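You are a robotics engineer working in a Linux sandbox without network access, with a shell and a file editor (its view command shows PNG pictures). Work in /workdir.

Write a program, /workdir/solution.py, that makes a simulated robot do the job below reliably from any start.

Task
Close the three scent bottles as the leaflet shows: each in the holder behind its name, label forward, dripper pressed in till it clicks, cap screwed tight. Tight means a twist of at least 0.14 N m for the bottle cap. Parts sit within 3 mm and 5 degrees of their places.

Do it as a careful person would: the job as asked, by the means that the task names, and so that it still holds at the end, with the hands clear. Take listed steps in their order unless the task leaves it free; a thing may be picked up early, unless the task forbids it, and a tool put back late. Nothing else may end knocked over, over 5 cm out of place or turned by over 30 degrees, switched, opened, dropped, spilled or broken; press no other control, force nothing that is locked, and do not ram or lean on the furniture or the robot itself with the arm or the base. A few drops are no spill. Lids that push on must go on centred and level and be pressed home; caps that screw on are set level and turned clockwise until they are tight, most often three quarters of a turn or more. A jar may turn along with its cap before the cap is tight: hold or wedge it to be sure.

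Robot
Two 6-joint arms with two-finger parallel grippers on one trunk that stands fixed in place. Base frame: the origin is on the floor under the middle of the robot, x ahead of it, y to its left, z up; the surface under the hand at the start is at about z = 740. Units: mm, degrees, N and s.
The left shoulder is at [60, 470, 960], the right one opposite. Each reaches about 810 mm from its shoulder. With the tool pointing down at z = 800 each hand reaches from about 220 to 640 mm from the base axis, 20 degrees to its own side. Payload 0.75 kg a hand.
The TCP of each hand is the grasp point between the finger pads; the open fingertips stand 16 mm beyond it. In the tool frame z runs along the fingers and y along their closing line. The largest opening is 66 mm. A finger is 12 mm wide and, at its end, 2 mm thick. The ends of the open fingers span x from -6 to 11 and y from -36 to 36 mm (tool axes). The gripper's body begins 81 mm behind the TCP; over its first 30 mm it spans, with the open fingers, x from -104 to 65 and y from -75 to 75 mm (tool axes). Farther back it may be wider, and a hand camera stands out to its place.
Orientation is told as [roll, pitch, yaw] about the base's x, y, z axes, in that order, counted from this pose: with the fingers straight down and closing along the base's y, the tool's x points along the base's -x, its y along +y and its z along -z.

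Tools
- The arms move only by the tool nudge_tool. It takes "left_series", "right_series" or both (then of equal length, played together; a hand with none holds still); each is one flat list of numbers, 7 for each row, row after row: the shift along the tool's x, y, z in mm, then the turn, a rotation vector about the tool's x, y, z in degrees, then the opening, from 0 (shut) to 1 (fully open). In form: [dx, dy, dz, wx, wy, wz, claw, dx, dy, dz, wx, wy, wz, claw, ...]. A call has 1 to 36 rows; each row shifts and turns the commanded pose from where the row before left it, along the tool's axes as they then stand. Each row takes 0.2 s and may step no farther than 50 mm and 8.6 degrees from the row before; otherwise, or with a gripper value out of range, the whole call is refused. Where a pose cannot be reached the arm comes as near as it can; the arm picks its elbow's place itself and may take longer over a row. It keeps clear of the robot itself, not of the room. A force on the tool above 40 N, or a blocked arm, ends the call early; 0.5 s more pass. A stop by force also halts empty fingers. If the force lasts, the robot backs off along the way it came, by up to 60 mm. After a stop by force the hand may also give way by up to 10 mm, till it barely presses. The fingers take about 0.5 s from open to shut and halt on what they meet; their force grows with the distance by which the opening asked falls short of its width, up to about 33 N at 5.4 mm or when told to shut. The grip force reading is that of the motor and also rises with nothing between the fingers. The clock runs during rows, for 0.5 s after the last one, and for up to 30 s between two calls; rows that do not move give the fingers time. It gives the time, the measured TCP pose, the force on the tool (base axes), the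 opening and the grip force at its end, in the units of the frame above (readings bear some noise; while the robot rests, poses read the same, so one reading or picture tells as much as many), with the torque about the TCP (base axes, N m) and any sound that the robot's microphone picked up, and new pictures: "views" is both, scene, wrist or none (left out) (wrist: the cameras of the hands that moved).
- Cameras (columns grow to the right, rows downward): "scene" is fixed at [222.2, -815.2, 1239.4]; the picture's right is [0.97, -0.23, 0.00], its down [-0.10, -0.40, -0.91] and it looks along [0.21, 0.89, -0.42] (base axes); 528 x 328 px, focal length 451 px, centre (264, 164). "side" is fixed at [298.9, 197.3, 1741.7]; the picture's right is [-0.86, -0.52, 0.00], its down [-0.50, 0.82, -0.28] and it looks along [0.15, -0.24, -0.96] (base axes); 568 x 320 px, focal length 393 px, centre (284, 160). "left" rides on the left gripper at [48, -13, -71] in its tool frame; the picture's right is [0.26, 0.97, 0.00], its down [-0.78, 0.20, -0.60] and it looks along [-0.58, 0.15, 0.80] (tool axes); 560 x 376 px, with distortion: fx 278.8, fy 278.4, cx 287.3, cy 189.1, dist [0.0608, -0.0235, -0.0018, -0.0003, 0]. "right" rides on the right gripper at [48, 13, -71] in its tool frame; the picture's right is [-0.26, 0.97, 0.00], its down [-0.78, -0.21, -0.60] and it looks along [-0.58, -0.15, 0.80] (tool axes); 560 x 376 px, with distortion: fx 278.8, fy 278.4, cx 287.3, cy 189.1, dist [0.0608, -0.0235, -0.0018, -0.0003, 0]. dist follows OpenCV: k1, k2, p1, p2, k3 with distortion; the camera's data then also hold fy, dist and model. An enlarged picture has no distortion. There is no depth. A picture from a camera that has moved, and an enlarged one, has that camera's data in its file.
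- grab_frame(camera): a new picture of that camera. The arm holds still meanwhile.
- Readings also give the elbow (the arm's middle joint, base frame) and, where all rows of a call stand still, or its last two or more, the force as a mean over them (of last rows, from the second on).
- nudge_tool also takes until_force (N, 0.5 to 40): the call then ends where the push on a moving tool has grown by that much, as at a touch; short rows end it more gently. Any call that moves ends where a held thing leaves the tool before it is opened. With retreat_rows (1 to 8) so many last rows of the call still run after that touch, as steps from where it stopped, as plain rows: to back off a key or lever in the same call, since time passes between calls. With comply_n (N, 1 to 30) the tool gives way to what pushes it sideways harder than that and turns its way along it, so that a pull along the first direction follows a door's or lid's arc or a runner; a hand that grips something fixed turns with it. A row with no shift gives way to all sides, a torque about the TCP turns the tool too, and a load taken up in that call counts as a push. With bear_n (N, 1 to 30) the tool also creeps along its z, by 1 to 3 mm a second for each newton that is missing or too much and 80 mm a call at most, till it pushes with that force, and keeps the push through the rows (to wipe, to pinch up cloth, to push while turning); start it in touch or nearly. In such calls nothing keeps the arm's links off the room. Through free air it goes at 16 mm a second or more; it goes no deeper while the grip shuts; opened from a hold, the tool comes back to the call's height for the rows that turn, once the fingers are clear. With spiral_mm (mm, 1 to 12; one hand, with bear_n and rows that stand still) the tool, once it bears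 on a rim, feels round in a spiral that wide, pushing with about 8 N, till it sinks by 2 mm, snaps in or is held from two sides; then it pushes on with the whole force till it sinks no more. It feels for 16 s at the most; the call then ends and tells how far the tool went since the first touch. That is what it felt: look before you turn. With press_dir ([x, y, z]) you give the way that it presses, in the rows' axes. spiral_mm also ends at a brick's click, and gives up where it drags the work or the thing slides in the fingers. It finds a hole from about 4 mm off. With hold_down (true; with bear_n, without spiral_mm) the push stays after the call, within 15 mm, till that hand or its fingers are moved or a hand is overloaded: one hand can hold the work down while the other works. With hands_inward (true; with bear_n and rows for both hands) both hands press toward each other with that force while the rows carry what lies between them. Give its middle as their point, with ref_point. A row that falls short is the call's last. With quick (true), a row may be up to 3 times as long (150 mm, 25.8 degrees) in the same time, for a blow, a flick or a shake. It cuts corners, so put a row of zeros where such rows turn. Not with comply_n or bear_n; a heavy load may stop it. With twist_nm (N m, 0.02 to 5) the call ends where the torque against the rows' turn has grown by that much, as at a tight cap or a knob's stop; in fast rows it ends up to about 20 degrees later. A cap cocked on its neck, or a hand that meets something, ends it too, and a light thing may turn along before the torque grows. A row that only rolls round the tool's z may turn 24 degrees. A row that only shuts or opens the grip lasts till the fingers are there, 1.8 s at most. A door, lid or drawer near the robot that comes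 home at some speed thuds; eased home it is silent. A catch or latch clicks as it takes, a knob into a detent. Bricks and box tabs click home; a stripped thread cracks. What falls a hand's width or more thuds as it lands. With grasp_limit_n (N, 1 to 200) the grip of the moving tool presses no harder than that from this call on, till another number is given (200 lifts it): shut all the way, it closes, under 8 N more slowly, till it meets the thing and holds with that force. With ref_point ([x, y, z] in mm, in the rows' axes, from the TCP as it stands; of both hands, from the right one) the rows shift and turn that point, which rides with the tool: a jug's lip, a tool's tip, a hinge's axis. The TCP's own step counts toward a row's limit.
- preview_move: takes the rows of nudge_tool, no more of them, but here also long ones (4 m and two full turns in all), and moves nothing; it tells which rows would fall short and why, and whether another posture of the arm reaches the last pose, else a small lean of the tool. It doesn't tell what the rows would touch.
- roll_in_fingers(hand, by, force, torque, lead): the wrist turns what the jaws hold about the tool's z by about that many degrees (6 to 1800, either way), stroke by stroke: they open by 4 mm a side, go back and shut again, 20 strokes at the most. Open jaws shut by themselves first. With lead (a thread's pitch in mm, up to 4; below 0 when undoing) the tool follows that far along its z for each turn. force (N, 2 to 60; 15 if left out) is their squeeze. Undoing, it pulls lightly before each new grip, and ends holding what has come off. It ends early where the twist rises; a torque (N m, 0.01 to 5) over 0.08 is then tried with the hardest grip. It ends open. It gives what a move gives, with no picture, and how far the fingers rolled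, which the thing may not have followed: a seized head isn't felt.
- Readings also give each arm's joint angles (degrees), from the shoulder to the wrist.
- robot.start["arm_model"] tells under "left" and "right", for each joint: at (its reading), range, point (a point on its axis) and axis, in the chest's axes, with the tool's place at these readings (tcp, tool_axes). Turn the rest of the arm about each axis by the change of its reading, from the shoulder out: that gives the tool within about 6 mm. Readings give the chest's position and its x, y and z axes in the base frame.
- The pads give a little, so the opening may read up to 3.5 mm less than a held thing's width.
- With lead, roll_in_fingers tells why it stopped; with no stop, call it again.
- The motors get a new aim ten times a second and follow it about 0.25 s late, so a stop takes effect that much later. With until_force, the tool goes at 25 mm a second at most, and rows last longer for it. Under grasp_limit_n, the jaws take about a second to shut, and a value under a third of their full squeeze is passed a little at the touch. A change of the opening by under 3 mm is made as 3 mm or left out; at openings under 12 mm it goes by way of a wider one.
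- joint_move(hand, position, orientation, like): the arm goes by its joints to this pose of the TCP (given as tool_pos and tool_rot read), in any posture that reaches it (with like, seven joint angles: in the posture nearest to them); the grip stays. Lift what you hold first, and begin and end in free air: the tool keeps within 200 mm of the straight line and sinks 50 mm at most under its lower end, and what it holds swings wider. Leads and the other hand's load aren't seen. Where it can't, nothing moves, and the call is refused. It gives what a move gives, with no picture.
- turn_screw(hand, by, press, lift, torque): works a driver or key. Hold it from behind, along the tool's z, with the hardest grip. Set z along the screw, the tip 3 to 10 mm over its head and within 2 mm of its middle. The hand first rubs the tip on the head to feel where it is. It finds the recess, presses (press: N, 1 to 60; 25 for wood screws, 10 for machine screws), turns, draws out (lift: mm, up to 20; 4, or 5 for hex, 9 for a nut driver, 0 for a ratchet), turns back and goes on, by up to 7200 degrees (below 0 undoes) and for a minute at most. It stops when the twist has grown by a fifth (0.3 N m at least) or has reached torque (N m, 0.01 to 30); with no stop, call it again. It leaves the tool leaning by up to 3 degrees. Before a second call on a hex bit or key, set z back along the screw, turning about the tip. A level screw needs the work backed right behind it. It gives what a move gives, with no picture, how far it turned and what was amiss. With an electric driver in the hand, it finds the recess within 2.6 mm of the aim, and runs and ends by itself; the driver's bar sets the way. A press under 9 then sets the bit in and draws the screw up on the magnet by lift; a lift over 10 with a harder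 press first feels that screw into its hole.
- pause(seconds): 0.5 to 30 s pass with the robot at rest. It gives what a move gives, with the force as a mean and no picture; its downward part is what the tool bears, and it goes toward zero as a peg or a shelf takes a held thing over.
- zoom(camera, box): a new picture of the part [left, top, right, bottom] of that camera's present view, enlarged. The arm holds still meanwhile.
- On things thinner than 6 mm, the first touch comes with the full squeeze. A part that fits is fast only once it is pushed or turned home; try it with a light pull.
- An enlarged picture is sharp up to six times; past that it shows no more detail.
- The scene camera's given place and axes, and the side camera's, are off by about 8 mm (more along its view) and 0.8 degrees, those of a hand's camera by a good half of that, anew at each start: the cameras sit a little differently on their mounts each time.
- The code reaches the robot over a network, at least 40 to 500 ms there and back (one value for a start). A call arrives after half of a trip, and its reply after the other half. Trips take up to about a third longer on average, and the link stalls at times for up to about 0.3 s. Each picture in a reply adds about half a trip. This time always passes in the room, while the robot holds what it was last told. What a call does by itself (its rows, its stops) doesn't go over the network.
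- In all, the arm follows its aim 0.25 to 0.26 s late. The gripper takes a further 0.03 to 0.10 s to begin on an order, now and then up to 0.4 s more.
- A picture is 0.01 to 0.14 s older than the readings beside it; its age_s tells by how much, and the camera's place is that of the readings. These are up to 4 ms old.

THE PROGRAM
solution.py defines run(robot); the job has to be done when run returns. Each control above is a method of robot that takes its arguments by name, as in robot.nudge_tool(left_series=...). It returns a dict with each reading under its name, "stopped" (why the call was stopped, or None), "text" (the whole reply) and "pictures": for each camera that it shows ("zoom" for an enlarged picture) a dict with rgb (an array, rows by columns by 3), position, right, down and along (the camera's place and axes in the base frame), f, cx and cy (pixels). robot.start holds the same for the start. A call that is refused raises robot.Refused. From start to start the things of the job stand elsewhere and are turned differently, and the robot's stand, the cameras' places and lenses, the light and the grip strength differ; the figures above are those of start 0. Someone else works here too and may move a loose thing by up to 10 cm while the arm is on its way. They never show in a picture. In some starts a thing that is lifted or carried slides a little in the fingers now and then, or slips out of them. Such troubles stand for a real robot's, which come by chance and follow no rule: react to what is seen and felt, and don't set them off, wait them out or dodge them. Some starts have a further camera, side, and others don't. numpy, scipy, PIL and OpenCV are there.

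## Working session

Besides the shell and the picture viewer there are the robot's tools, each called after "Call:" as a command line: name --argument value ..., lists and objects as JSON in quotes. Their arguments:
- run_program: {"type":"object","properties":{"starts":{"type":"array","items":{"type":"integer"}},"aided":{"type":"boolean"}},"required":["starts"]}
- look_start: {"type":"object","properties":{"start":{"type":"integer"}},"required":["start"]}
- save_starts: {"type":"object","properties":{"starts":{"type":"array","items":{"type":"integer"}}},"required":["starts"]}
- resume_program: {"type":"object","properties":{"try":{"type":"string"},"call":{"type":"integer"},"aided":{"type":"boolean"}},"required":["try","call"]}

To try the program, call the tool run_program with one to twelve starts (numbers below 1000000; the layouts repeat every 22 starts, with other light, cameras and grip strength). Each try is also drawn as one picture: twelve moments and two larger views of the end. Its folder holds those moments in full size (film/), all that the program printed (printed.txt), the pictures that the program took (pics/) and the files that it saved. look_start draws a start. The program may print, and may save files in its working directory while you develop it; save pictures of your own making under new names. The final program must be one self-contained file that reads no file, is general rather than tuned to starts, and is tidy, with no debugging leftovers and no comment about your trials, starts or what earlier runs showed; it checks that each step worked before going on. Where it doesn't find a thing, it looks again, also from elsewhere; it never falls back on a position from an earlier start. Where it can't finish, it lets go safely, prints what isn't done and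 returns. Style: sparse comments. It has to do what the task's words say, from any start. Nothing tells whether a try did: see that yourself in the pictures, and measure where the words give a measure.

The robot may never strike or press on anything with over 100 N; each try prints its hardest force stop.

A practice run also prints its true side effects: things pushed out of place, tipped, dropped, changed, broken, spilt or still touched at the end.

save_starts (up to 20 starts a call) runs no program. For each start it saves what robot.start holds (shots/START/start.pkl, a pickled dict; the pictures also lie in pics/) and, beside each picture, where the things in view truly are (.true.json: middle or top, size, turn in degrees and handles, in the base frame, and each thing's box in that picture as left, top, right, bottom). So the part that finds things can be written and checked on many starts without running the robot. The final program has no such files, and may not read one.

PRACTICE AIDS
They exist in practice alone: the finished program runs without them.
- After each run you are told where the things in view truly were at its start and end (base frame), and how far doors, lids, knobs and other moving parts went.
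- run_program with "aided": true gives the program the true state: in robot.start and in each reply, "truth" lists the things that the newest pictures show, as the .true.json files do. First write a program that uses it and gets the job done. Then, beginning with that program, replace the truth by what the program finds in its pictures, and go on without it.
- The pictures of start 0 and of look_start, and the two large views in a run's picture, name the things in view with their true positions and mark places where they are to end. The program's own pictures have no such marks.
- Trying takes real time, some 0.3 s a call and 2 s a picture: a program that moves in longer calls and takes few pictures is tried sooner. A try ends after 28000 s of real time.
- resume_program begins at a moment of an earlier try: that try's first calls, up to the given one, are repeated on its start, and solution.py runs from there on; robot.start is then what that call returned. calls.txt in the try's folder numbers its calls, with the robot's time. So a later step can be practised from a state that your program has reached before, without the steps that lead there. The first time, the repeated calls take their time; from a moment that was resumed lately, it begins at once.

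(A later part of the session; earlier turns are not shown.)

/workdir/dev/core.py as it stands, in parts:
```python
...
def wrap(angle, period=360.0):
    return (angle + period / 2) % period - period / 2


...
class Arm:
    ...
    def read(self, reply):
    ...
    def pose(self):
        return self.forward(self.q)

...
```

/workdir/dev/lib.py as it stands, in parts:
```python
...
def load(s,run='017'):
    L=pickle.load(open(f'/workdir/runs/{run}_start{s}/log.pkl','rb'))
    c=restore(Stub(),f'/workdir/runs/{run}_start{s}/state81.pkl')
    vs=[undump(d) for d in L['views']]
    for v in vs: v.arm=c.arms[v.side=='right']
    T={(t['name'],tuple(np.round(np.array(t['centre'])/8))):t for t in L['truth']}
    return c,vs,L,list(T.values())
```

```bash
cd /workdir && cat src/e_calib.py src/e_find.py src/f_cell.py
```

```text
# ---------------------------------------------------------------- calibration on the holder

def plane_grid(x, y, z, step):
    X, Y = np.meshgrid(np.arange(x[0], x[1], step), np.arange(y[0], y[1], step), indexing="ij")
    return np.stack([X, Y, np.full(X.shape, float(z))], -1)


def tag_masks(image):
    r, g, b = np.moveaxis(image / (image.sum(-1, keepdims=True) + 30), -1, 0)
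    return [(g - r > 0.04) & (g - b > 0.04), (b - r > 0.08) & (b - g > 0.01), (r - g > 0.2) & (g - b < 0.09)]


def spot_holder(view, orders, x=(350, 700), y=(-330, 280), yaws=range(-20, 21, 4)):
    """Search for the row of three name tags. Returns score, colour order, pose and apparent scale."""
    grid = plane_grid(x, y, TABLE + HOLDER_HEIGHT, 2.0)
    masks = [mask.astype(np.float32) for mask in tag_masks(sample(view.image, view.project(grid)))]
    dx, dy = np.meshgrid(np.arange(-20, 21) * 2.0, np.arange(-24, 25) * 2.0, indexing="ij")
    best = (0.0, None, None, 1.0)
    for yaw, scale in itertools.product(yaws, (0.9, 1.0, 1.1)):
        R = turn(UP * yaw)
        across, along = np.abs(dx * R[0, 0] + dy * R[1, 0]) / scale, np.abs(dx * R[0, 1] + dy * R[1, 1]) / scale
        inside, near = (across < 11) & (along < 33), (across < 18) & (along < 40)
        kernel = (np.where(inside, 1, -1.0 * near) / inside.sum()).astype(np.float32)
        fits = [np.clip(cv2.filter2D(mask, -1, kernel, borderType=cv2.BORDER_CONSTANT), -0.2, 1) for mask in masks]
        pitch = np.round(R[:2, 1] * POCKET_PITCH * scale / 2).astype(int)
        for order in orders:
            score = sum(np.roll(fits[scent], pitch * (slot - 1), (0, 1)) for slot, scent in enumerate(order))
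            if score.max() > best[0]:
                tag = grid[np.unravel_index(score.argmax(), score.shape)]
                best = (float(score.max()), order, Pose(R, tag + R @ vec(TAG_AHEAD, 0, -HOLDER_HEIGHT)), scale)
    return best


def fit_fingers(views):
    """Where the open fingertips are in the camera's own axes, from pictures with changing background."""
    arm, opening = views[0].arm, views[0].opening
    view = View(arm.first_picture, arm.mount)
    view.image = np.mean([v.image for v in views], 0)
    share = np.linspace(0.12, 0.88, 12)[:, None]
    lines = [(edge + vec(0, opening / 2, 0)) * vec(1, side, 1) for side in (-1, 1) for edge in FINGER_EDGES]
    points = np.vstack([a + share * (b - a) for a, b in lines])
    ahead = points + np.repeat([unit(b - a) for a, b in lines], len(share), 0)
    inside = np.repeat([vec(2, side * (opening / 2 + 2), 0) for side in (-1, 1)], 3 * len(share), 0)

    def outward():
        normal = unit(view.project(ahead) - view.project(points))[:, ::-1] * vec(1, -1)
        return normal * np.sign(((view.project(points) - view.project(inside)) * normal).sum(1))[:, None]

    def place(x):
        view.pose = Pose(turn(x[:3]) @ arm.mount.R, arm.mount.p + x[3:])

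    grey = cv2.GaussianBlur(np.log(view.image[..., 0] + 20), (0, 0), 1.5)
    shifts = box(np.arange(-20, 21, 1.5), np.arange(-14, 15, 1.0), np.arange(-22, 23, 1.5))
    uv, normal = view.project(points[::2] - shifts[:, None]), outward()[::2]
    contrast = np.minimum(sample(grey, uv + 3 * normal) - sample(grey, uv - 3 * normal), 0.6).mean(1)
    x = np.r_[0, 0, 0, shifts[contrast.argmax()]]
    for reach in (6, 4, 3, 2):
        place(x)
        uv, normal = view.project(points), outward()
        offset, clear = find_edges(view, uv, normal, np.tile(DARK, (len(uv), 1)), reach)

        def residual(x):
            place(x)
            return np.r_[(((view.project(points) - uv) * normal).sum(1) - offset) * clear, 1.5 * x[:3]]

        x = least_squares(residual, x, loss="soft_l1", f_scale=0.3).x
    place(x)
    tips = np.array([[3.5, -opening / 2, 16], [3.5, opening / 2, 16]])
    return tips, view.pose.inv()(tips), view.pose


def locate_camera(view, holder, order):
    """Correct a view's pose by the holder in it. Returns whether the holder was seen well."""
    x, y = holder.pose.p[:2]
    score, _, seen, scale = spot_holder(view, [order], (x - 140, x + 70), (y - 200, y + 200),
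                                        holder.pose.yaw + np.arange(-9, 10, 3))
    if score < 0.9:
        return False
    top = UP * HOLDER_HEIGHT
    local = seen.inv() @ view.pose
    placed = holder.pose @ Pose(local.R, top + (local.p - top) / scale)
    view.screens = [(placed @ view.pose.inv())(solid) for solid in view.screens]
    view.pose = placed
    for reaches in ((6, 5, 4), (3, 2, 1.5, 1, 1)):
        before, view.slack = view.pose, vec(5, 5, 5, 20, 20, 20)
        adjust([view], [holder], reaches)
        view.screens = [(view.pose @ before.inv())(solid) for solid in view.screens]
    view.slack = np.zeros(6)
    return holder.match > 0.6 and holder.seen > 110


def calibrate(arms, sights, fingers, holder):
    """Fit both arms' errors, and the holder's place, to camera poses measured against the holder."""
    n = len(ERROR_SLACK)
    centre = UP * HOLDER_HEIGHT
    torques = [view.arm.weight_torques(view.q) for view, _ in sights]

    def residual(x):
        placed = standing(x[0], x[1], TABLE, x[2]).inv()
        out = []
        for k, arm in enumerate(arms):
            arm.set_error(x[3 + k * n:3 + (k + 1) * n])
            tips, measured, _ = fingers[arm.side]
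            out += [arm.error / ERROR_SLACK, (arm.camera.inv()(tips) - measured).ravel() / 0.2]
        for (view, measured), torque in zip(sights, torques):
            camera = placed @ view.arm.forward(view.q, torque) @ view.arm.camera
            out += [(camera.inv()(centre) - measured.inv()(centre)) / 0.4, turn_of(camera.R @ measured.R.T) / 0.12]
        return np.concatenate(out)

    x = np.r_[holder.pose.p[:2], holder.pose.yaw, np.concatenate([arm.error for arm in arms])]
    x = least_squares(residual, x, loss="soft_l1", f_scale=2.0, x_scale=np.r_[5, 5, 1, ERROR_SLACK, ERROR_SLACK],
                      ftol=1e-4, max_nfev=25).x
    misses = residual(x)[-6 * len(sights):].reshape(-1, 6)
    holder.pose = standing(x[0], x[1], TABLE, x[2])
    return np.sqrt((misses ** 2).mean(1))



# ---------------------------------------------------------------- finding the parts

LABEL_TONES = np.array([[0.5, 0.9], [1.4, 0.85], [-0.55, -0.7]])


def ramp(x, zero, one):
    return np.clip((x - zero) / (one - zero), 0, 1)


class Sighting:
    """A wide view, with its colours taken relative to the table's."""

    def __init__(self, view, holder):
        self.view = view
        self.clear = (~view.mask(view.screens, 3)).astype(np.float32)
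        y = holder.pose.p[1]
        table = plane_grid((260, 660), (y - 300, y + 300), TABLE, 6)
        logs = np.log(view.image + 8)
        samples, shown = self.pick(logs, table)
        tone = logs - np.median(samples[shown] if shown.any() else logs.reshape(-1, 3), 0)
        light, cool, green = tone.mean(-1), tone[..., 2] - tone[..., 0], tone[..., 1] - tone[..., 0]
        self.tones = np.dstack([light, cool, green])
        wood = ramp(np.abs(cool), 0.26, 0.16) * ramp(np.abs(green), 0.14, 0.09) * ramp(light, -1.0, -0.8)
        self.classes = {
            "bottle": ramp(light, -0.25, -0.5) * ramp(green, -0.08, -0.2),
            "cap": ramp(light, -0.45, -0.75) * ramp(cool, -0.15, 0.05) * ramp(green, 0.7, 0.5),
            "dripper": ramp(light, -0.6, -0.35) * ramp(cool, 0.15, 0.3) * ramp(cool, 1.1, 0.85),
            "table": np.maximum(wood, ramp(cool, 0.95, 1.15) * ramp(light, -0.5, -0.3))}

    def pick(self, image, points, clear=None):
        """The picture's values at some points, and which of them it shows."""
        uv = self.view.project(points)
        shown = (sample(self.clear if clear is None else clear, uv) > 0.9) & (self.view.depth(points) > 20)
        return sample(image, uv), shown


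def agreement(sightings, kind, points):
    """The share of the pictures that show a kind's colour at the points."""
    votes, count = 0.0, 0.3
    for sighting in sightings:
        values, shown = sighting.pick(sighting.classes[kind], points)
        weight = shown * np.minimum(1, (380 / norm(points - sighting.view.pose.p)) ** 2)
        votes, count = votes + values * weight, count + weight
    return votes / count


def hot_spots(sightings, kind, heights, radius, x, y):
    """Places where the pictures agree on a patch of a kind's colour, the clearest first."""
    step = 3.0
    maps = [agreement(sightings, kind, plane_grid(x, y, TABLE + height, step)) for height in heights]
    share = np.prod(maps, 0) ** (1 / len(maps))
    score = ndimage.gaussian_filter(share, 0.3 * radius / step) - 0.8 * ndimage.gaussian_filter(share, 2 * radius / step)
    peaks = np.argwhere((score == ndimage.maximum_filter(score, int(2.4 * radius / step))) & (score > 0.2))
    return [vec(x[0], y[0]) + step * peak for peak in sorted(peaks, key=lambda peak: -score[tuple(peak)])]


def fit_part(part, sightings, slack, blockers=(), count=6, reaches=(5, 3, 2)):
    """Fit a part to the nearest pictures that show it."""
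    views = [s.view for s in sightings if s.pick(s.clear, part.centre[None])[1][0]]
    views = sorted(views, key=lambda view: norm(view.pose.p - part.centre))[:count]
    poses = [view.pose for view in views]
    for view in views:
        view.slack = vec(0, 0, 0, 1, 1, 1)
    part.loosen(slack)
    adjust(views, [part], reaches, blockers)
    for view, pose in zip(views, poses):
        view.pose, view.slack = pose, np.zeros(6)


def read_label(bottle, sightings, blockers):
    """Turn the bottle's pose by quarters so that its label, or else its least seen face, is the -x one."""
    white = box((-20,), (-9, -3, 3, 9), (43.5, 47.7, 52))
    coloured = box((-20,), (-12, -10, 10, 12), (31, 35, 61, 65))
    seen, whiteness, tones = np.zeros(4), np.zeros(4), np.zeros((4, 2))
    for sighting in sightings:
        view = sighting.view
        nearer = [s for b in blockers if view.depth(b.centre) < view.depth(bottle.centre) for s in b.solids()]
        clear = sighting.clear * ~view.mask(nearer, 1)
        for face in range(4):
            pose = bottle.pose @ standing(0, 0, 0, 90 * face)
            ray = view.pose.p - pose(white.mean(0))
            facing = unit(ray) @ -pose.R[:, 0]
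            (middle, a), (bands, b) = (sighting.pick(sighting.tones, pose(p), clear) for p in (white, coloured))
            if facing > 0.2 and min(a.mean(), b.mean()) > 0.4:
                weight = a.mean() * min(1.0, facing * view.focal[0] / norm(ray))
                seen[face] += weight
                whiteness[face] += weight * (ramp(middle[a, 0], -0.8, -0.4) * ramp(middle[a, 1], -0.1, 0.2)).mean()
                tones[face] += weight * np.median(bands[b, 1:], 0)
    misses = norm(tones[:, None] / np.maximum(seen, 1e-6)[:, None, None] - LABEL_TONES)
    labelled = whiteness / (seen + 0.05) * ramp(misses.min(1), 0.9, 0.6)
    face = labelled.argmax() if labelled.max() > 0.45 else (seen - whiteness).argmin()
    bottle.pose = bottle.pose @ standing(0, 0, 0, 90 * face)
    bottle.scent = int(misses[face].argmin()) if labelled.max() > 0.45 else None
    bottle.shape = bottle_shape(bottle.scent)
    bottle.debug = (seen, labelled, tones[face] / max(seen[face], 1e-6))


def find_standing(kind, sightings, x, y, blockers):
    heights, radius = {"bottle": ((15, 50, 85), 17), "cap": ((8, 22), 14), "dripper": ((15,), 9)}[kind]
    found = []
    for spot in hot_spots(sightings, kind, heights, radius, x, y)[:8]:
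        tried = [Part(kind, standing(*spot, TABLE, yaw)) for yaw in ((0, 30, 60) if kind == "bottle" else (0,))]
        for part in tried:
            fit_part(part, sightings, (0, 0, 15 * (kind == "bottle"), 5, 5, 1.5), blockers + found)
        part = max(tried, key=lambda part: part.match)
        part.share = agreement(sightings, kind, part.pose(np.outer(heights, UP))).mean()
        found.append(part)
    return found


class Relief:
    """Heights of everything that stands about, on a grid."""
    STEP, X, Y = 4.0, (100, 900), (-800, 800)

    def __init__(self):
        self.grid = plane_grid(self.X, self.Y, TABLE, self.STEP)
        self.heights = np.where(self.grid[..., 0] < BASE_FRONT, BASE_TOP, TABLE)

    def cells(self, points):
        index = np.round((points[..., :2] - vec(self.X[0], self.Y[0])) / self.STEP).astype(int)
        return np.clip(index, 0, np.array(self.heights.shape) - 1)

    def carve(self, sightings, known):
        """Raise the ground wherever no picture shows the table through it, known things aside."""
        levels = np.arange(8, 260, 12.0)
        coarse = self.grid[::2, ::2]
        points = coarse[:, :, None] + levels[:, None] * UP
        table, count = 0.0, 0.0
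        for sighting in sightings:
            clear = sighting.clear * ~sighting.view.mask([solid for body in known for solid in body.solids()], 3)
            values, shown = sighting.pick(sighting.classes["table"], points, clear)
            shown &= norm(points - sighting.view.pose.p) < 650
            table, count = table + values * shown, count + shown
        filled = np.cumprod(table < 0.2 * count + 0.01, -1).sum(-1) * (count[..., 0] > 0)
        heights = np.kron(np.where(filled > 0, TABLE + 12.0 * filled + 6, TABLE), np.ones((2, 2)))
        self.heights = np.maximum(self.heights, heights)


BASE_FRONT, BASE_TOP = 205.0, 840.0
# ---------------------------------------------------------------- the work place

CALIBRATION_VIEWS = ((0, 8, 935), (25, 25, 920), (-20, 38, 905), (-45, 30, 910), (-45, 8, 950), (-70, 42, 905),
                     (-90, 25, 925), (-105, 10, 960))


class Cell:
    def __init__(self, robot):
        self.robot = robot
        self.arms = [Arm(robot, "left"), Arm(robot, "right")]
        self.holder, self.order = None, None
        self.views = []

    def other(self, arm):
        return self.arms[arm is self.arms[0]]

    def park(self, arm):
        arm.sweep(vec(340, 420 * arm.sign, 990), -20 * arm.sign, 5, 50)

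    def aimed(self, arm, target, heading, tilt, height):
        """The reachable tool pose at this height that comes nearest to showing the target between the fingers."""
        R = tool_axes(heading, tilt)
        sight = R @ unit(vec(0, 0, 22) - arm.camera.p)
        camera = R @ arm.camera.p + UP * height
        p = target + sight * (camera[2] - target[2]) / sight[2] - R @ arm.camera.p
        return arm.pulled_in(Pose(R, p), 575)

    def find_holder(self):
        orders = list(itertools.permutations(range(3)))
        found = [spot_holder(View(picture), orders) for picture in self.robot.start["pictures"].values()]
        for arm, y in itertools.product(self.arms, (40, 160, -60)):
            if max(f[0] for f in found) > 1.6:
                break
            self.park(self.other(arm))
            arm.sweep(vec(370, y * arm.sign, 990), -10 * arm.sign, 15)
            found.append(spot_holder(arm.snap(), orders))
        score, self.order, pose, _ = max(found, key=lambda f: f[0])
        if score < 1.2:
            raise Trouble("the holder was not found")
        self.holder = Body(holder_shape(self.order), pose)

    def calibrate(self):
        sights, fingers = [], {}
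        target = self.holder.pose(vec(-20, 0, HOLDER_HEIGHT))
        for arm in self.arms:
            self.park(self.other(arm))
            arm.set_opening(MAX_OPENING)
            views = []
            for heading, tilt, height in CALIBRATION_VIEWS:
                pose = self.aimed(arm, target, heading * arm.sign, tilt, height)
                if arm.room(pose.p, pose.R) > 0:
                    arm.sweep(pose.p, heading * arm.sign, tilt)
                    views.append(arm.snap())
            fingers[arm.side] = fit_fingers(views)
            for view in views:
                view.pose = arm.forward(view.q) @ fingers[arm.side][2]
                if locate_camera(view, self.holder, self.order):
                    sights.append((view, self.holder.pose.inv() @ view.pose))
            if sum(view.arm is arm for view, _ in sights) < 4:
                raise Trouble(f"the {arm.side} camera did not see the holder well enough")
            self.views += views
        misses = calibrate(self.arms, sights, fingers, self.holder)
        note("calibration", misses, self.holder.pose.p, self.holder.pose.yaw, *[arm.error for arm in self.arms])
        for view in self.views:
            tool = view.arm.forward(view.q)
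            view.pose, view.screens = tool @ view.arm.camera, [tool(part) for part in finger_parts(view.opening)]
```

```bash
cd /workdir && cat dev/dbg.py dev/x1.py dev/t4.py dev/t5.py dev/t6.py dev/t7.py dev/t9.py dev/lib.py dev/det0.py dev/build.py dev/mont.py
```

```text
import pickle, time, traceback
np.set_printoptions(precision=2, suppress=True, linewidth=220)
REC = []
CLOCK = [0.0, 0]
def note(*a):
    print(f"[{CLOCK[0]:.0f}s #{CLOCK[1]}]", *[round(float(x), 2) if isinstance(x, (float, np.floating)) else x for x in a])
class Tap:
    def __init__(s, robot):
        s._r = robot; s.start = robot.start; s.Refused = robot.Refused; s.truth = robot.start.get('truth')
    def __getattr__(s, name):
        f = getattr(s._r, name)
        def call(**kw):
            r = f(**kw); CLOCK[1] += 1
            if 'time_s' in r: CLOCK[0] = r['time_s']
            if r.get('truth'): s.truth = r['truth']
            REC.append((name, kw, {k: v for k, v in r.items() if k != 'pictures'}, {c: {k: v for k, v in p.items() if k != 'rgb'} for c, p in (r.get('pictures') or {}).items()}))
            known = ('time_s', 'left_', 'right_', 'chest', 'left joints', 'right joints', 'taken', 'stops so far')
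            extra = [l for l in r['text'].split('\n') if not l.startswith(known)]
            if extra and name not in ('zoom', 'grab_frame'): note('TEXT', name, extra)
            return r
        return call
def save(**kw):
    pickle.dump(dict(rec=REC, **kw), open('log.pkl', 'wb'))
def dump(v, tag=''):
    return dict(tag=tag, side=v.arm.side, q=v.q, opening=v.opening, R=v.pose.R, p=v.pose.p, screens=v.screens,
                pic=dict(rgb=v.rgb, f=v.focal[0], fy=v.focal[1], cx=v.centre[0], cy=v.centre[1], dist=v.dist))
def undump(d):
    v = View(d['pic'], Pose(d['R'], d['p']), screens=d['screens']); v.tag, v.side, v.q, v.opening = d['tag'], d['side'], d['q'], d['opening']
    return v
def things(robot, name):
    out = {}
    for p in robot.start['truth'] if isinstance(robot.start['truth'], list) else []:
        if name in p['name']: out[tuple(p['centre'])] = p
    return list(out.values())
class Pk(pickle.Pickler):
    def persistent_id(s, o):
        if isinstance(o, Tap): return ('robot',)
        if isinstance(o, type) and o.__name__ in globals() and globals()[o.__name__] is o and o.__module__ == Pose.__module__: return ('class', o.__name__)
        for n in ('CAP', 'DRIPPER'):
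            if o is globals()[n]: return ('class', n)
    def reducer_override(s, o):
        if type(o).__name__ == 'View':
            return (object.__new__, (type(o),), {k: v for k, v in o.__dict__.items() if k != 'image'})
        return NotImplemented
def checkpoint(obj):
    Pk(open(f'state{CLOCK[1]}.pkl', 'wb')).dump((CLOCK, obj)); note('CHECKPOINT')
def restore(robot, path):
    class Up(pickle.Unpickler):
        def persistent_load(s, i): return robot if i[0] == 'robot' else globals()[i[1]]
    clock, obj = Up(open(path, 'rb')).load(); CLOCK[:] = clock
    return obj
View.__getattr__ = lambda s, n: s.__dict__.setdefault('image', cv2.GaussianBlur(s.rgb.astype(np.float32), (0, 0), 0.7)) if n == 'image' else object.__getattribute__(s, n)
def overlay(v,bodies,k=1):
    im=cv2.resize(np.ascontiguousarray(v.rgb),None,fx=k,fy=k,interpolation=cv2.INTER_CUBIC)
    for b in bodies:
        others=[(v.hull(s)[0],-1e9) for s in v.screens if v.hull(s)[0] is not None]
        others+=[(v.hull(s)[0],v.depth(s.mean(0))) for o in bodies if o is not b for s in o.solids() if v.hull(s)[0] is not None]
        f=outline_samples(v,b,others,5.0)
        if f is None: continue
        for u in v.project(f[0]): cv2.circle(im,tuple(np.round(((u+.5)*k-.5)*8).astype(int)),5,(0,255,255),-1,cv2.LINE_AA,3)
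    return im
def shot(views,bodies,tag=''):
    ims=[overlay(v,bodies) for v in views]; h=max(i.shape[0] for i in ims)
    cv2.imwrite(f'v{CLOCK[1]:04d}{tag}.jpg',np.hstack([np.pad(i,((0,h-i.shape[0]),(0,0),(0,0))) for i in ims])[...,::-1],[1,90])
def truth(robot,name):
    return [(t['centre'],t['yaw'],t['tilt']) for t in robot.truth or [] if name in t['name']]
def desc(P): return f'{P.p.round(2)} yaw {P.yaw:.2f} lean {P.R[:2,2].__mul__(57.3).round(2)}'
TIP=vec(3.5,0,16)
def around(body,grow=12): return body.pose(box(*zip(body.shape.points.min(0)-grow,body.shape.points.max(0)+grow)))
def see(c,arm,b,slack,reaches=(4,2.5,1.5,1,1),tag=''):
    v=arm.snap(around(b)); b.slack=np.array(slack,float); b.axes=np.eye(3); b.pivot=b.shape.middle
    adjust([v],[b],reaches); shot([v],[b],tag); note('see',desc(b.pose),b.match,b.seen); return v
def in_hand(c,arm,b,watch=None,others=(),zone=None):
    b.pose=arm.pose@arm.grasp; b.slack=vec(.5,4,2,1.5,.4,1.5); b.axes=arm.pose.R; b.pivot=arm.grasp.inv()(TIP)
    zone=around(b) if zone is None else zone
    vs=[arm.snap(zone)]; b.pose=arm.pose@arm.grasp
    if watch:
        vs.append(watch.snap(zone)); vs[1].slack=vec(.4,.4,.4,1.5,1.5,1.5); vs[1].screens+=arm.finger_solids(); vs[0].slack=vec(.2,.2,.2,.5,.5,.5)
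    before=b.pose
    adjust(vs,[b,*others],(3,2,1.5,1,.7)); shot(vs,[b,*others]); arm.grasp=arm.pose.inv()@b.pose
    note('hand',desc(b.pose),'moved',b.pose.p-before.p,b.match,b.seen,[(desc(o.pose),round(o.match,2)) for o in others[1:]],'grip',arm.opening,arm.grip)
def pick(c,arm,b,h,th,z,opening,force,yaw=0):
    R=tool_axes(h,th); G=lambda: Pose(R,b.pose(UP*z)-R@TIP)
    arm.sweep(np.r_[G().p[:2],max(arm.pose.p[2],880)],h,th); arm.set_opening(opening)
    arm.move(G().shifted(UP*(b.shape.height-z+20)),20)
    see(c,arm,b,(0,0,yaw,6,6,1.5))
    arm.move(G(),6); see(c,arm,b,(0,0,yaw,2,2,1)); arm.settle(G(),TIP,0.5,0.8)
    see(c,arm,b,(0,0,yaw,1,1,.5))
    arm.grasp=arm.pose.inv()@b.pose
    arm.set_opening(0,grasp_limit_n=force); in_hand(c,arm,b)
    arm.move(arm.pose.shifted(UP*12),5); in_hand(c,arm,b)
def carry(c,arm,b,goal,high,hover):
    arm.move(arm.pose.shifted(UP*(high-b.pose.p[2])),15)
    T=goal@arm.grasp.inv()
    arm.move(T.shifted(UP*(high-goal.p[2])),20); arm.move(T.shifted(UP*hover),10)
def both(c,arm,b,w,bottle,zone,blockers,update=True):
    b.pose=arm.pose@arm.grasp; b.slack=vec(.5,4,.01,1.5,.4,1.5); b.axes=arm.pose.R; b.pivot=arm.grasp.inv()(TIP)
    vs=[arm.snap(zone)]; b.pose=arm.pose@arm.grasp
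    vs.append(w.snap(zone)); vs[1].slack=vec(.4,.4,.4,1.5,1.5,1.5); vs[1].screens+=arm.finger_solids(); vs[0].slack=vec(.2,.2,.2,.5,.5,.5)
    before=b.pose; bottle.slack=vec(.3,.3,.5,1,1,.3); bottle.axes=np.eye(3); keep=bottle.pose
    adjust(vs,[b,bottle],(3,2,1.5,1,.7),blockers); shot(vs,[b,bottle])
    note('both',(bottle.pose.inv()@b.pose).p,desc(b.pose),'moved',b.pose.p-before.p,round(b.match,2),b.seen,desc(bottle.pose),round(bottle.match,2),'grip',arm.opening,arm.grip)
    if update: arm.grasp=arm.pose.inv()@b.pose
    else: bottle.pose=keep
def run(robot):
    robot=Tap(robot);c=restore(robot,'/workdir/runs/009_start0/state52.pkl');L,R=c.arms;c.holder.axes=np.eye(3)
    try:
        c.B=[Body(bottle_shape(0),standing(539,190,740,13)),Body(bottle_shape(1),standing(631,68,740,78)),Body(bottle_shape(2),standing(351,122,740,27))]
        for i,arm,h,th,w,wh,wt in((2,R,64,28,L,-60,45),(0,L,-29,26,R,50,40)):
            b=c.B[i];c.park(w)
            pick(c,arm,b,h,th,85,50,25,8)
            goal=c.holder.pose@standing(0,(1-i)*72,30)
            carry(c,arm,b,goal,790,8)
            W=c.aimed(w,goal(UP*25),wh,wt,885);w.sweep(W.p+UP*40,wh,wt);w.move(W)
            zone=goal(box((-55,35),(-50,50),(0,75)))
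            point=lambda:arm.grasp.p
            in_hand(c,arm,b,w,[c.holder],zone)
            for dz in(3,):
                arm.settle(goal.shifted(UP*dz)@arm.grasp.inv(),point(),.3,1,.6);in_hand(c,arm,b,w,[c.holder],zone)
            arm.settle(goal.shifted(UP*2)@arm.grasp.inv(),point(),.3,1,.6)
            for dz in(-4,-12,-22,-28,-32):
                T=goal.shifted(UP*dz)@arm.grasp.inv()
                arm.move(T,2);note('down',dz,*arm.miss(T,point()),arm.force,arm.torque);in_hand(c,arm,b,w,[c.holder],zone)
            arm.set_opening(45);see(c,arm,b,(2,2,3,2,2,3));note(truth(robot,'scent bottle'))
            arm.move(arm.pose.shifted(UP*70));w.move(w.pose.shifted(UP*50));checkpoint(c)
    except Exception: traceback.print_exc(file=__import__('sys').stdout)
    save()
def both(c,arm,b,w,bottle,zone,blockers):
    b.pose=arm.pose@arm.grasp; b.slack=vec(.5,4,.01,1.5,.4,1.5); b.axes=arm.pose.R; b.pivot=arm.grasp.inv()(TIP)
    vs=[arm.snap(zone)]; b.pose=arm.pose@arm.grasp
    vs.append(w.snap(zone)); vs[1].slack=vec(.4,.4,.4,1.5,1.5,1.5); vs[1].screens+=arm.finger_solids(); vs[0].slack=vec(.2,.2,.2,.5,.5,.5)
    before=b.pose; bottle.slack=vec(.3,.3,.5,1,1,.3); bottle.axes=np.eye(3)
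    adjust(vs,[b,bottle],(3,2,1.5,1,.7),blockers); shot(vs,[b,bottle]); arm.grasp=arm.pose.inv()@b.pose
    note('both',(bottle.pose.inv()@b.pose).p,desc(b.pose),'moved',b.pose.p-before.p,round(b.match,2),b.seen,desc(bottle.pose),round(bottle.match,2),'grip',arm.opening,arm.grip)
def run(robot):
    robot=Tap(robot);c=restore(robot,'/workdir/runs/011_start0/state222.pkl');L,R=c.arms
    try:
        c.park(L)
        arm,w=R,L; bot=c.B[2]
        d=Body(DRIPPER,standing(489,-240,740))
        pick(c,arm,d,30,28,14,40,30)
        h=37
        def goal(z):
            G=Pose(np.eye(3),bot.pose(UP*96)+UP*z)
            T=Pose(tool_axes(h,28),(0,0,0)); Rb=T.R@arm.grasp.R
            fix=turn(np.degrees(np.cross(Rb[:,2],UP))); TR=fix@T.R
            return Pose(TR,G.p-TR@arm.grasp.p)
        arm.move(arm.pose.shifted(UP*110),15)
        arm.move(goal(20),20); arm.move(goal(8),8)
        W=c.aimed(w,bot.pose(UP*100),-60,50,905);w.sweep(W.p+UP*40,-60,50);w.move(W)
        zone=bot.pose(box((-25,25),(-25,25),(55,135)))
        blockers=[c.B[0]]
        both(c,arm,d,w,bot,zone,blockers)
        arm.settle(goal(5),arm.grasp.p,.3,1,.6);both(c,arm,d,w,bot,zone,blockers)
        arm.settle(goal(4),arm.grasp.p,.3,1,.6)
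        for dz in(-3,-8):
            T=goal(dz);arm.move(T,2);note('down',dz,*arm.miss(T,arm.grasp.p),arm.force,arm.torque);both(c,arm,d,w,bot,zone,blockers)
        for F in (4,8,12,16,20,24,28,32):
            T=goal(-12);q=arm.solve(T,arm.q)
            st=arm.send([q+arm.give(q,(0,0,-F))],still=2);note('press',F,st,*arm.miss(T,arm.grasp.p),arm.force,arm.torque)
            if F%8==0: both(c,arm,d,w,bot,zone,blockers)
        arm.send([arm.q.copy()],still=2);both(c,arm,d,w,bot,zone,blockers)
        arm.set_opening(40);arm.move(arm.pose.shifted(UP*50),10);see(c,w,d,(1,1,0,1,1,2));note(truth(robot,'dripper'))
        checkpoint(c)
    except Exception: traceback.print_exc(file=__import__('sys').stdout)
    save()
def run(robot):
    robot=Tap(robot);c=restore(robot,'/workdir/runs/012_start0/state326.pkl');L,R=c.arms
    try:
        arm,w=R,L; bot=c.B[2]; bot.pose=standing(537.7,-104.9,748.7)
        d=Body(CAP,standing(554,-215,740))
        pick(c,arm,d,27,28,12,48,25)
        TH=28
        hs=np.arange(-60,140,5.);rooms=arm.room(bot.pose(UP*100)+UP*14,tool_axes(hs,TH));note('rooms',dict(zip(hs.astype(int).tolist(),rooms.round().astype(int).tolist())))
        ok=hs[rooms>10];h=min(ok.max(),85);h1=max(ok.min(),-10)
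        def goal(z,h):
            G=Pose(np.eye(3),bot.pose(UP*z))
            T=Pose(tool_axes(h,TH),(0,0,0)); Rb=T.R@arm.grasp.R
            fix=turn(np.degrees(np.cross(Rb[:,2],UP))); TR=fix@T.R
            return Pose(TR,G.p-TR@arm.grasp.p)
        arm.move(arm.pose.shifted(UP*130),15)
        arm.move(goal(125,h),20); arm.move(goal(115,h),8)
        zone=bot.pose(box((-25,25),(-25,25),(55,145)))
        blockers=[c.B[0]]
        both(c,arm,d,w,bot,zone,blockers)
        arm.settle(goal(112,h),arm.grasp.p,.4,1,.6);both(c,arm,d,w,bot,zone,blockers)
        for z in(100,92,86,82,78):
            T=goal(z,h);arm.move(T,3);note('down',z,*arm.miss(T,arm.grasp.p),arm.force,arm.torque)
            if z<90: both(c,arm,d,w,bot,zone,blockers,False)
        checkpoint(c)
        tight=False
        for stroke in range(7):
            z=(bot.pose.inv()@arm.pose@arm.grasp).p[2]
            for a in np.arange(h,h1+5,-15):
                st=arm.follow([goal(z-1,x) for x in a-np.arange(1,6)*3],(0,0,-4),learn=False,twist_nm=0.25)
                P=bot.pose.inv()@arm.pose@arm.grasp;z=P.p[2]
                note('turn',stroke,a-15,st,P.p,round(arm.attitude[0],1),arm.force,arm.torque,arm.command-arm.q)
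                if st: tight=True;break
            both(c,arm,d,w,bot,zone,blockers,False)
            if tight: break
            arm.send([arm.q.copy()]);arm.set_opening(46)
            arm.follow([goal(z,x) for x in np.linspace(a-15,h,14)[1:]]);arm.settle(goal(z,h),arm.grasp.p,1,1.5,1.5,4)
            arm.set_opening(0)
        checkpoint(c)
    except Exception: traceback.print_exc(file=__import__('sys').stdout)
    save()
def run(robot):
    robot=Tap(robot);c=restore(robot,'/workdir/runs/014_start0/state525.pkl');L,R=c.arms
    try:
        arm,w=R,L; bot=c.B[2]; bot.pose=standing(537.2,-105.2,748.7)
        d=Body(CAP,standing(554,-215,740));TH=28;h=80;h1=-10
        def goal(z,h):
            G=Pose(np.eye(3),bot.pose(UP*z))
            T=Pose(tool_axes(h,TH),(0,0,0)); Rb=T.R@arm.grasp.R
            fix=turn(np.degrees(np.cross(Rb[:,2],UP))); TR=fix@T.R
            return Pose(TR,G.p-TR@arm.grasp.p)
        zone=bot.pose(box((-25,25),(-25,25),(55,145)))
        blockers=[c.B[0]]
        z=81
        def tell(*a):
            note(*a,(bot.pose.inv()@arm.pose@arm.grasp).p,round(arm.attitude[0],1),arm.force,arm.torque,'spin',arm.torque@arm.pose.R[:,2],'lag',(arm.command-arm.q)[3:],arm.opening,arm.grip,[t[1] for t in truth(robot,'bottle cap') if t[0][2]>800],[t[1] for t in truth(robot,'rosemary')])
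        for stroke,(grip,tw) in enumerate(((25,.15),(25,.3),(200,.3),(200,.5),(200,None),(200,0))):
            a=arm.attitude[0]
            arm.send([arm.q.copy()]);arm.set_opening(46);arm.regain_aim()
            arm.follow([goal(z,x) for x in np.linspace(a,h,14)[1:]]);arm.settle(goal(z,h),arm.grasp.p,1,1.5,1.5,4)
            arm.set_opening(0,grasp_limit_n=grip);tell('shut')
            if tw==0:
                for a in np.arange(h,h1+5,-9):
                    st=arm.follow([goal(z,x) for x in a-np.arange(1,4)*3],(0,0,-3),learn=False);tell('step',st)
            else:
                st=arm.follow([goal(z,x) for x in np.arange(h-3,h1,-3)],(0,0,-3),learn=False,**({'twist_nm':tw} if tw else {}))
                tell('turn',grip,tw,st)
            both(c,arm,d,w,bot,zone,blockers,False);tell('after')
    except Exception: traceback.print_exc(file=__import__('sys').stdout)
    save()
SURVEY_VIEWS=((590,300,940,-105,20),(470,330,1010,-90,0),(330,110,1040,0,-10),(330,290,1030,-60,0))
def run(robot):
    robot=Tap(robot);out=[];fixed=[];c=Cell(robot)
    try:
        c.find_holder();c.calibrate()
        out=[dump(v,'calib') for v in c.views]
        for arm in c.arms[::-1]:
            c.park(c.other(arm))
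            for x,y,z,h,t in SURVEY_VIEWS:
                T=arm.pulled_in(Pose(tool_axes(h*arm.sign,t),(x,c.holder.pose.p[1]+y*arm.sign,z)),575)
                arm.sweep(T.p,h*arm.sign,t,45);out.append(dump(arm.snap(),'survey'))
        c.park(arm)
        for n in robot.start['pictures']:
            if n not in('left','right'): fixed.append(robot.grab_frame(camera=n)['pictures'][n])
        c.views=[];checkpoint(c)
    except Exception: traceback.print_exc(file=__import__('sys').stdout)
    save(views=out,fixed=fixed,holder=(c.holder.pose.R,c.holder.pose.p),order=c.order,truth=[t for r in REC for t in r[2].get('truth') or []],errors=[a.error for a in c.arms])
import sys,pickle,time
sys.path.insert(0,'/workdir/dev')
exec(open('/workdir/dev/core.py').read()); exec(open('/workdir/dev/dbg.py').read())
from mont import mont
def overlay(v,bodies,k=1,blockers=()):
    im=cv2.resize(np.ascontiguousarray(v.rgb),None,fx=k,fy=k,interpolation=cv2.INTER_CUBIC)
    for b in bodies:
        others=[(v.hull(s)[0],-1e9) for s in v.screens if v.hull(s)[0] is not None]
        f=outline_samples(v,b,others,5.0)
        if f is None: continue
        for u in v.project(f[0]): cv2.circle(im,tuple(np.round(((u+.5)*k-.5)*8).astype(int)),6,(0,255,255),-1,cv2.LINE_AA,3)
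    return im
def show(ims,cols,scale=1,out='/tmp/m.png'): cv2.imwrite(out,mont([i[...,::-1] for i in ims],cols,scale))
class Stub: pass
def load(s,run='017'):
    L=pickle.load(open(f'/workdir/runs/{run}_start{s}/log.pkl','rb'))
    c=restore(Stub(),f'/workdir/runs/{run}_start{s}/state81.pkl')
    vs=[undump(d) for d in L['views']]
    for v in vs: v.arm=c.arms[v.side=='right']
    T={(t['name'],tuple(np.round(np.array(t['centre'])/8))):t for t in L['truth']}
    return c,vs,L,list(T.values())
exec(open('/workdir/dev/lib.py').read())
names={'bottle':'scent bottle','cap':'bottle cap','dripper':'dripper'}
ims=[]
sl=slice(16,24) if len(sys.argv)>1 else slice(0,24)
for s in range(22,34):
    c,vs,L,T=load(s);t0=time.time()
    for v in vs: v.screens=[v.arm.forward(v.q)(p) for p in finger_parts(v.opening)]
    S=[Sighting(v,c.holder) for v in vs[sl]];y=c.holder.pose.p[1];good=[];line=''
    for kind in names:
        tr=[t for t in T if t['name'].endswith(names[kind])]
        F=find_standing(kind,S,(230,720),(y-400,y+400),[c.holder]+good)
        line+=' '+kind[0].upper()
        for p in F:
            t=min(tr,key=lambda t:norm(np.array(t['centre'][:2])-p.pose.p[:2]));d=norm(np.array(t['centre'][:2])-p.pose.p[:2])
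            ok=d<(35 if s==24 else 12)
            if ok: good.append(p)
            line+=f" {p.match:.2f}/{p.share:.2f}"+(f"({d:.0f})" if ok else f"!{p.pose.p[0]:.0f},{p.pose.p[1]-y:.0f}")
    lab=''
    for b in [p for p in good if p.kind=='bottle']:
        read_label(b,S,[p for p in good if p is not b])
        t=min([t for t in T if t['name'].endswith('scent bottle')],key=lambda t:norm(np.array(t['centre'][:2])-b.pose.p[:2]))
        lab+=f" {t['name'][0]}:{'ser?'[3 if b.scent is None else b.scent]} {wrap(b.pose.yaw-t['yaw']-90):.0f} seen {b.debug[0][b.debug[1].argmax()]:.1f} {np.sort(b.debug[1])[2:]} {b.debug[2]}"
    t1=time.time();r=Relief();r.carve(S,[c.holder]+good)
    print(s,line,'\n   ',lab,f'{t1-t0:.1f}s {time.time()-t1:.1f}s')
    ims.append(cv2.applyColorMap(np.clip((r.heights-740)*1.5,0,255).astype(np.uint8),cv2.COLORMAP_TURBO)[::-1,::-1,::-1])
show(ims,3,1.3)
import sys,glob
src=''.join(open(f).read() for f in sorted(glob.glob('/workdir/src/*.py')))
open('/workdir/dev/core.py','w').write(src)
if len(sys.argv)>1:
    extra=''.join(open('/workdir/dev/'+f).read() for f in sys.argv[1:] if f!='final')
    open('/workdir/solution.py','w').write(src+extra)
import sys,pickle,numpy as np,cv2
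def mont(ims,cols,scale=1):
    h=max(i.shape[0] for i in ims); w=max(i.shape[1] for i in ims)
    rows=(len(ims)+cols-1)//cols
    o=np.zeros((rows*h,cols*w,3),np.uint8)
    for k,i in enumerate(ims):
        o[k//cols*h:k//cols*h+i.shape[0],k%cols*w:k%cols*w+i.shape[1]]=i
    return cv2.resize(o,None,fx=scale,fy=scale,interpolation=cv2.INTER_CUBIC) if scale!=1 else o
if __name__=='__main__':
    out=sys.argv[1];cols=int(sys.argv[2]);sc=float(sys.argv[3])
    cv2.imwrite(out,mont([cv2.imread(f) for f in sys.argv[4:]],cols,sc))
```

View /workdir/start0/pics/000_scene.png

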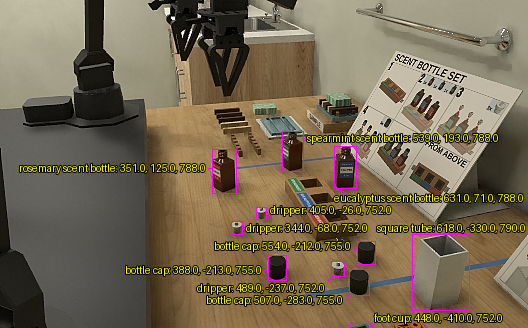

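View /workdir/start0/pics/000_side.png

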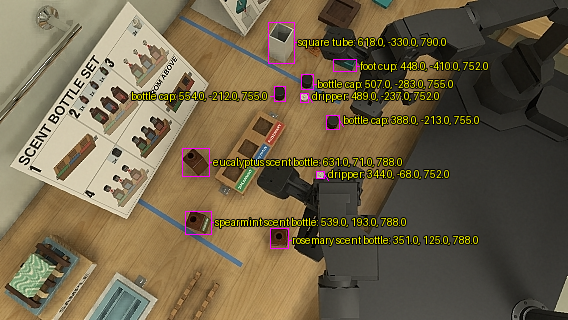

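```bash
cd /workdir && cat > /tmp/lay.py <<'E'
exec(open('/workdir/dev/lib.py').read())
for s in range(22,34):
    c,vs,L,T=load(s)
    f=lambda n:[t for t in T if t['name'].endswith(n)]
    print(s,'H',c.holder.pose.p[:2].round(),round(c.holder.pose.yaw,1),'sh',c.arms[0].shoulder.round(),c.arms[1].shoulder.round())
    print('   B',' '.join(f"{t['name'][0]}({t['centre'][0]:.0f},{t['centre'][1]:.0f},{wrap(t['yaw']+90):.0f})" for t in f('scent bottle')),'D',' '.join(f"({t['centre'][0]:.0f},{t['centre'][1]:.0f})" for t in f('dripper')),'C',' '.join(f"({t['centre'][0]:.0f},{t['centre'][1]:.0f})" for t in f('bottle cap')))
c,vs,L,T=load(22)
for t in T: print(t['name'],t['centre'],t.get('size'),t['yaw'])
print([ (v.tag, v.pose.p.round()) for v in vs])
E
python3 /tmp/lay.py
```

```text
22 H [538. -34.] 0.0 sh [ 60. 472. 953.] [  59. -471.  953.]
   B s(539,193,13) e(631,71,78) r(351,125,27) D (405,-26) (344,-68) (489,-237) C (388,-213) (554,-212) (507,-283)
23 H [ 540. -133.] -0.3 sh [ 60. 468. 956.] [  60. -468.  956.]
   B s(544,81,16) e(617,36,-6) r(396,-74,25) D (422,-140) (433,-219) (404,-329) C (382,-209) (476,-274) (553,-373)
24 H [549.  -5.] 1.6 sh [ 57. 479. 957.] [  76. -455.  959.]
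   B s(511,173,-26) e(610,182,48) r(345,64,-9) D (388,-30) (441,-68) (439,-208) C (461,-263) (537,-215) (609,-241)
25 H [540. -29.] -0.1 sh [ 60. 470. 954.] [  60. -470.  955.]
   B s(429,78,28) e(600,175,78) r(494,169,-26) D (383,-17) (428,-104) (420,-163) C (571,-266) (524,-257) (598,-187)
26 H [546. -78.] 0.5 sh [ 61. 470. 956.] [  59. -470.  954.]
   B s(528,110,-105) e(621,31,29) r(396,48,-138) D (413,-63) (447,-150) (404,-152) C (613,-206) (540,-321) (601,-307)
27 H [538. -30.] 0.1 sh [ 60. 472. 955.] [  60. -471.  957.]
   B s(424,8,19) e(557,208,-132) r(438,82,-26) D (405,-77) (455,-137) (348,-122) C (468,-279) (518,-223) (586,-191)
28 H [539. -27.] 0.6 sh [ 60. 470. 956.] [  59. -470.  955.]
   B s(528,146,49) e(626,152,81) r(439,49,-17) D (437,-69) (368,-87) (301,-138) C (479,-250) (559,-211) (614,-165)
29 H [540. -33.] -0.1 sh [ 60. 470. 954.] [  60. -470.  954.]
   B s(535,184,3) e(629,117,-148) r(444,172,39) D (450,-47) (410,-123) (456,-209) C (362,-141) (614,-138) (558,-220)
30 H [ 537. -130.] 0.1 sh [ 60. 472. 957.] [  60. -472.  952.]
   B s(523,61,44) e(640,21,100) r(372,48,-12) D (387,-166) (379,-220) (445,-346) C (493,-337) (558,-333) (625,-300)
31 H [545. -27.] 0.3 sh [ 60. 469. 954.] [  60. -469.  953.]
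   B s(531,175,12) e(601,162,-144) r(464,204,10) D (390,-79) (457,-154) (429,-236) C (346,-184) (532,-211) (540,-275)
32 H [543. -31.] -0.2 sh [ 60. 471. 954.] [  60. -471.  955.]
   B s(417,75,5) e(526,157,101) r(345,24,24) D (438,-47) (357,-63) (404,-124) C (452,-256) (548,-239) (616,-193)
33 H [536. -35.] -0.6 sh [ 60. 471. 954.] [  60. -471.  954.]
   B s(513,164,-4) e(587,149,-4) r(385,65,-26) D (402,-8) (411,-137) (427,-233) C (496,-208) (632,-138) (547,-271)
spearmint scent bottle [539.0, 193.0, 788.0] [40.0, 40.0, 96.0] -77.0
eucalyptus scent bottle [631.0, 71.0, 788.0] [40.0, 40.0, 96.0] -12.0
rosemary scent bottle [351.0, 125.0, 788.0] [40.0, 40.0, 96.0] -63.0
dripper [405.0, -26.0, 752.0] [21.0, 21.0, 24.0] -77.0
bottle cap [388.0, -213.0, 755.0] [30.0, 30.0, 30.0] 76.0
dripper [344.0, -68.0, 752.0] [21.0, 21.0, 24.0] 115.0
bottle cap [554.0, -212.0, 755.0] [30.0, 30.0, 30.0] 72.0
dripper [489.0, -237.0, 752.0] [21.0, 21.0, 24.0] 102.0
bottle cap [507.0, -283.0, 755.0] [30.0, 30.0, 30.0] 104.0
foot cup [448.0, -410.0, 752.0] [58.0, 58.0, 25.0] -86.0
pattern screen [543.0, -395.0, 750.0] [42.0, 42.0, 20.0] -96.0
guide lid [448.0, -640.0, 748.0] [50.0, 50.0, 16.0] -95.0
square tube [618.0, -330.0, 790.0] [50.0, 50.0, 100.0] -87.0
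notched rail [423.0, 355.0, 750.0] [128.0, 10.0, 20.0] -90.0
notched rail [475.0, 355.0, 750.0] [128.0, 10.0, 20.0] -90.0
scent bottle leaflet [819.0, 77.0, 873.0] [420.0, 193.0, 265.0] -85.0
light slat [448.0, 478.0, 749.0] [88.0, 11.0, 18.0] 0.0
light slat [448.0, 526.0, 749.0] [88.0, 11.0, 18.0] 0.0
drip tray [588.0, 480.0, 748.0] [148.0, 96.0, 16.0] -90.0
dark slat [448.0, 574.0, 749.0] [88.0, 11.0, 18.0] 0.0
[('calib', array([ 324.,   -4., 1010.])), ('calib', array([272., -60., 971.])), ('calib', array([181.,  51., 933.])), ('calib', array([299., 144., 956.])), ('calib', array([ 373.,   73., 1028.])), ('calib', array([336., 342., 936.])), ('calib', array([484., 237., 983.])), ('calib', array([ 496.,  203., 1033.])), ('calib', array([ 345.,  -18., 1002.])), ('calib', array([281.,  47., 967.])), ('calib', array([ 178., -111.,  933.])), ('calib', array([ 302., -204.,  950.])), ('calib', array([ 378., -131., 1020.])), ('calib', array([ 340., -404.,  929.])), ('calib', array([ 492., -288.,  976.])), ('calib', array([ 525., -233., 1030.])), ('survey', array([ 595., -406.,  990.])), ('survey', array([ 460., -414., 1084.])), ('survey', array([ 293., -134., 1127.])), ('survey', array([ 295., -365., 1109.])), ('survey', array([581., 347., 997.])), ('survey', array([ 456.,  349., 1088.])), ('survey', array([ 291.,   63., 1131.])), ('survey', array([ 294.,  296., 1114.]))]
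```

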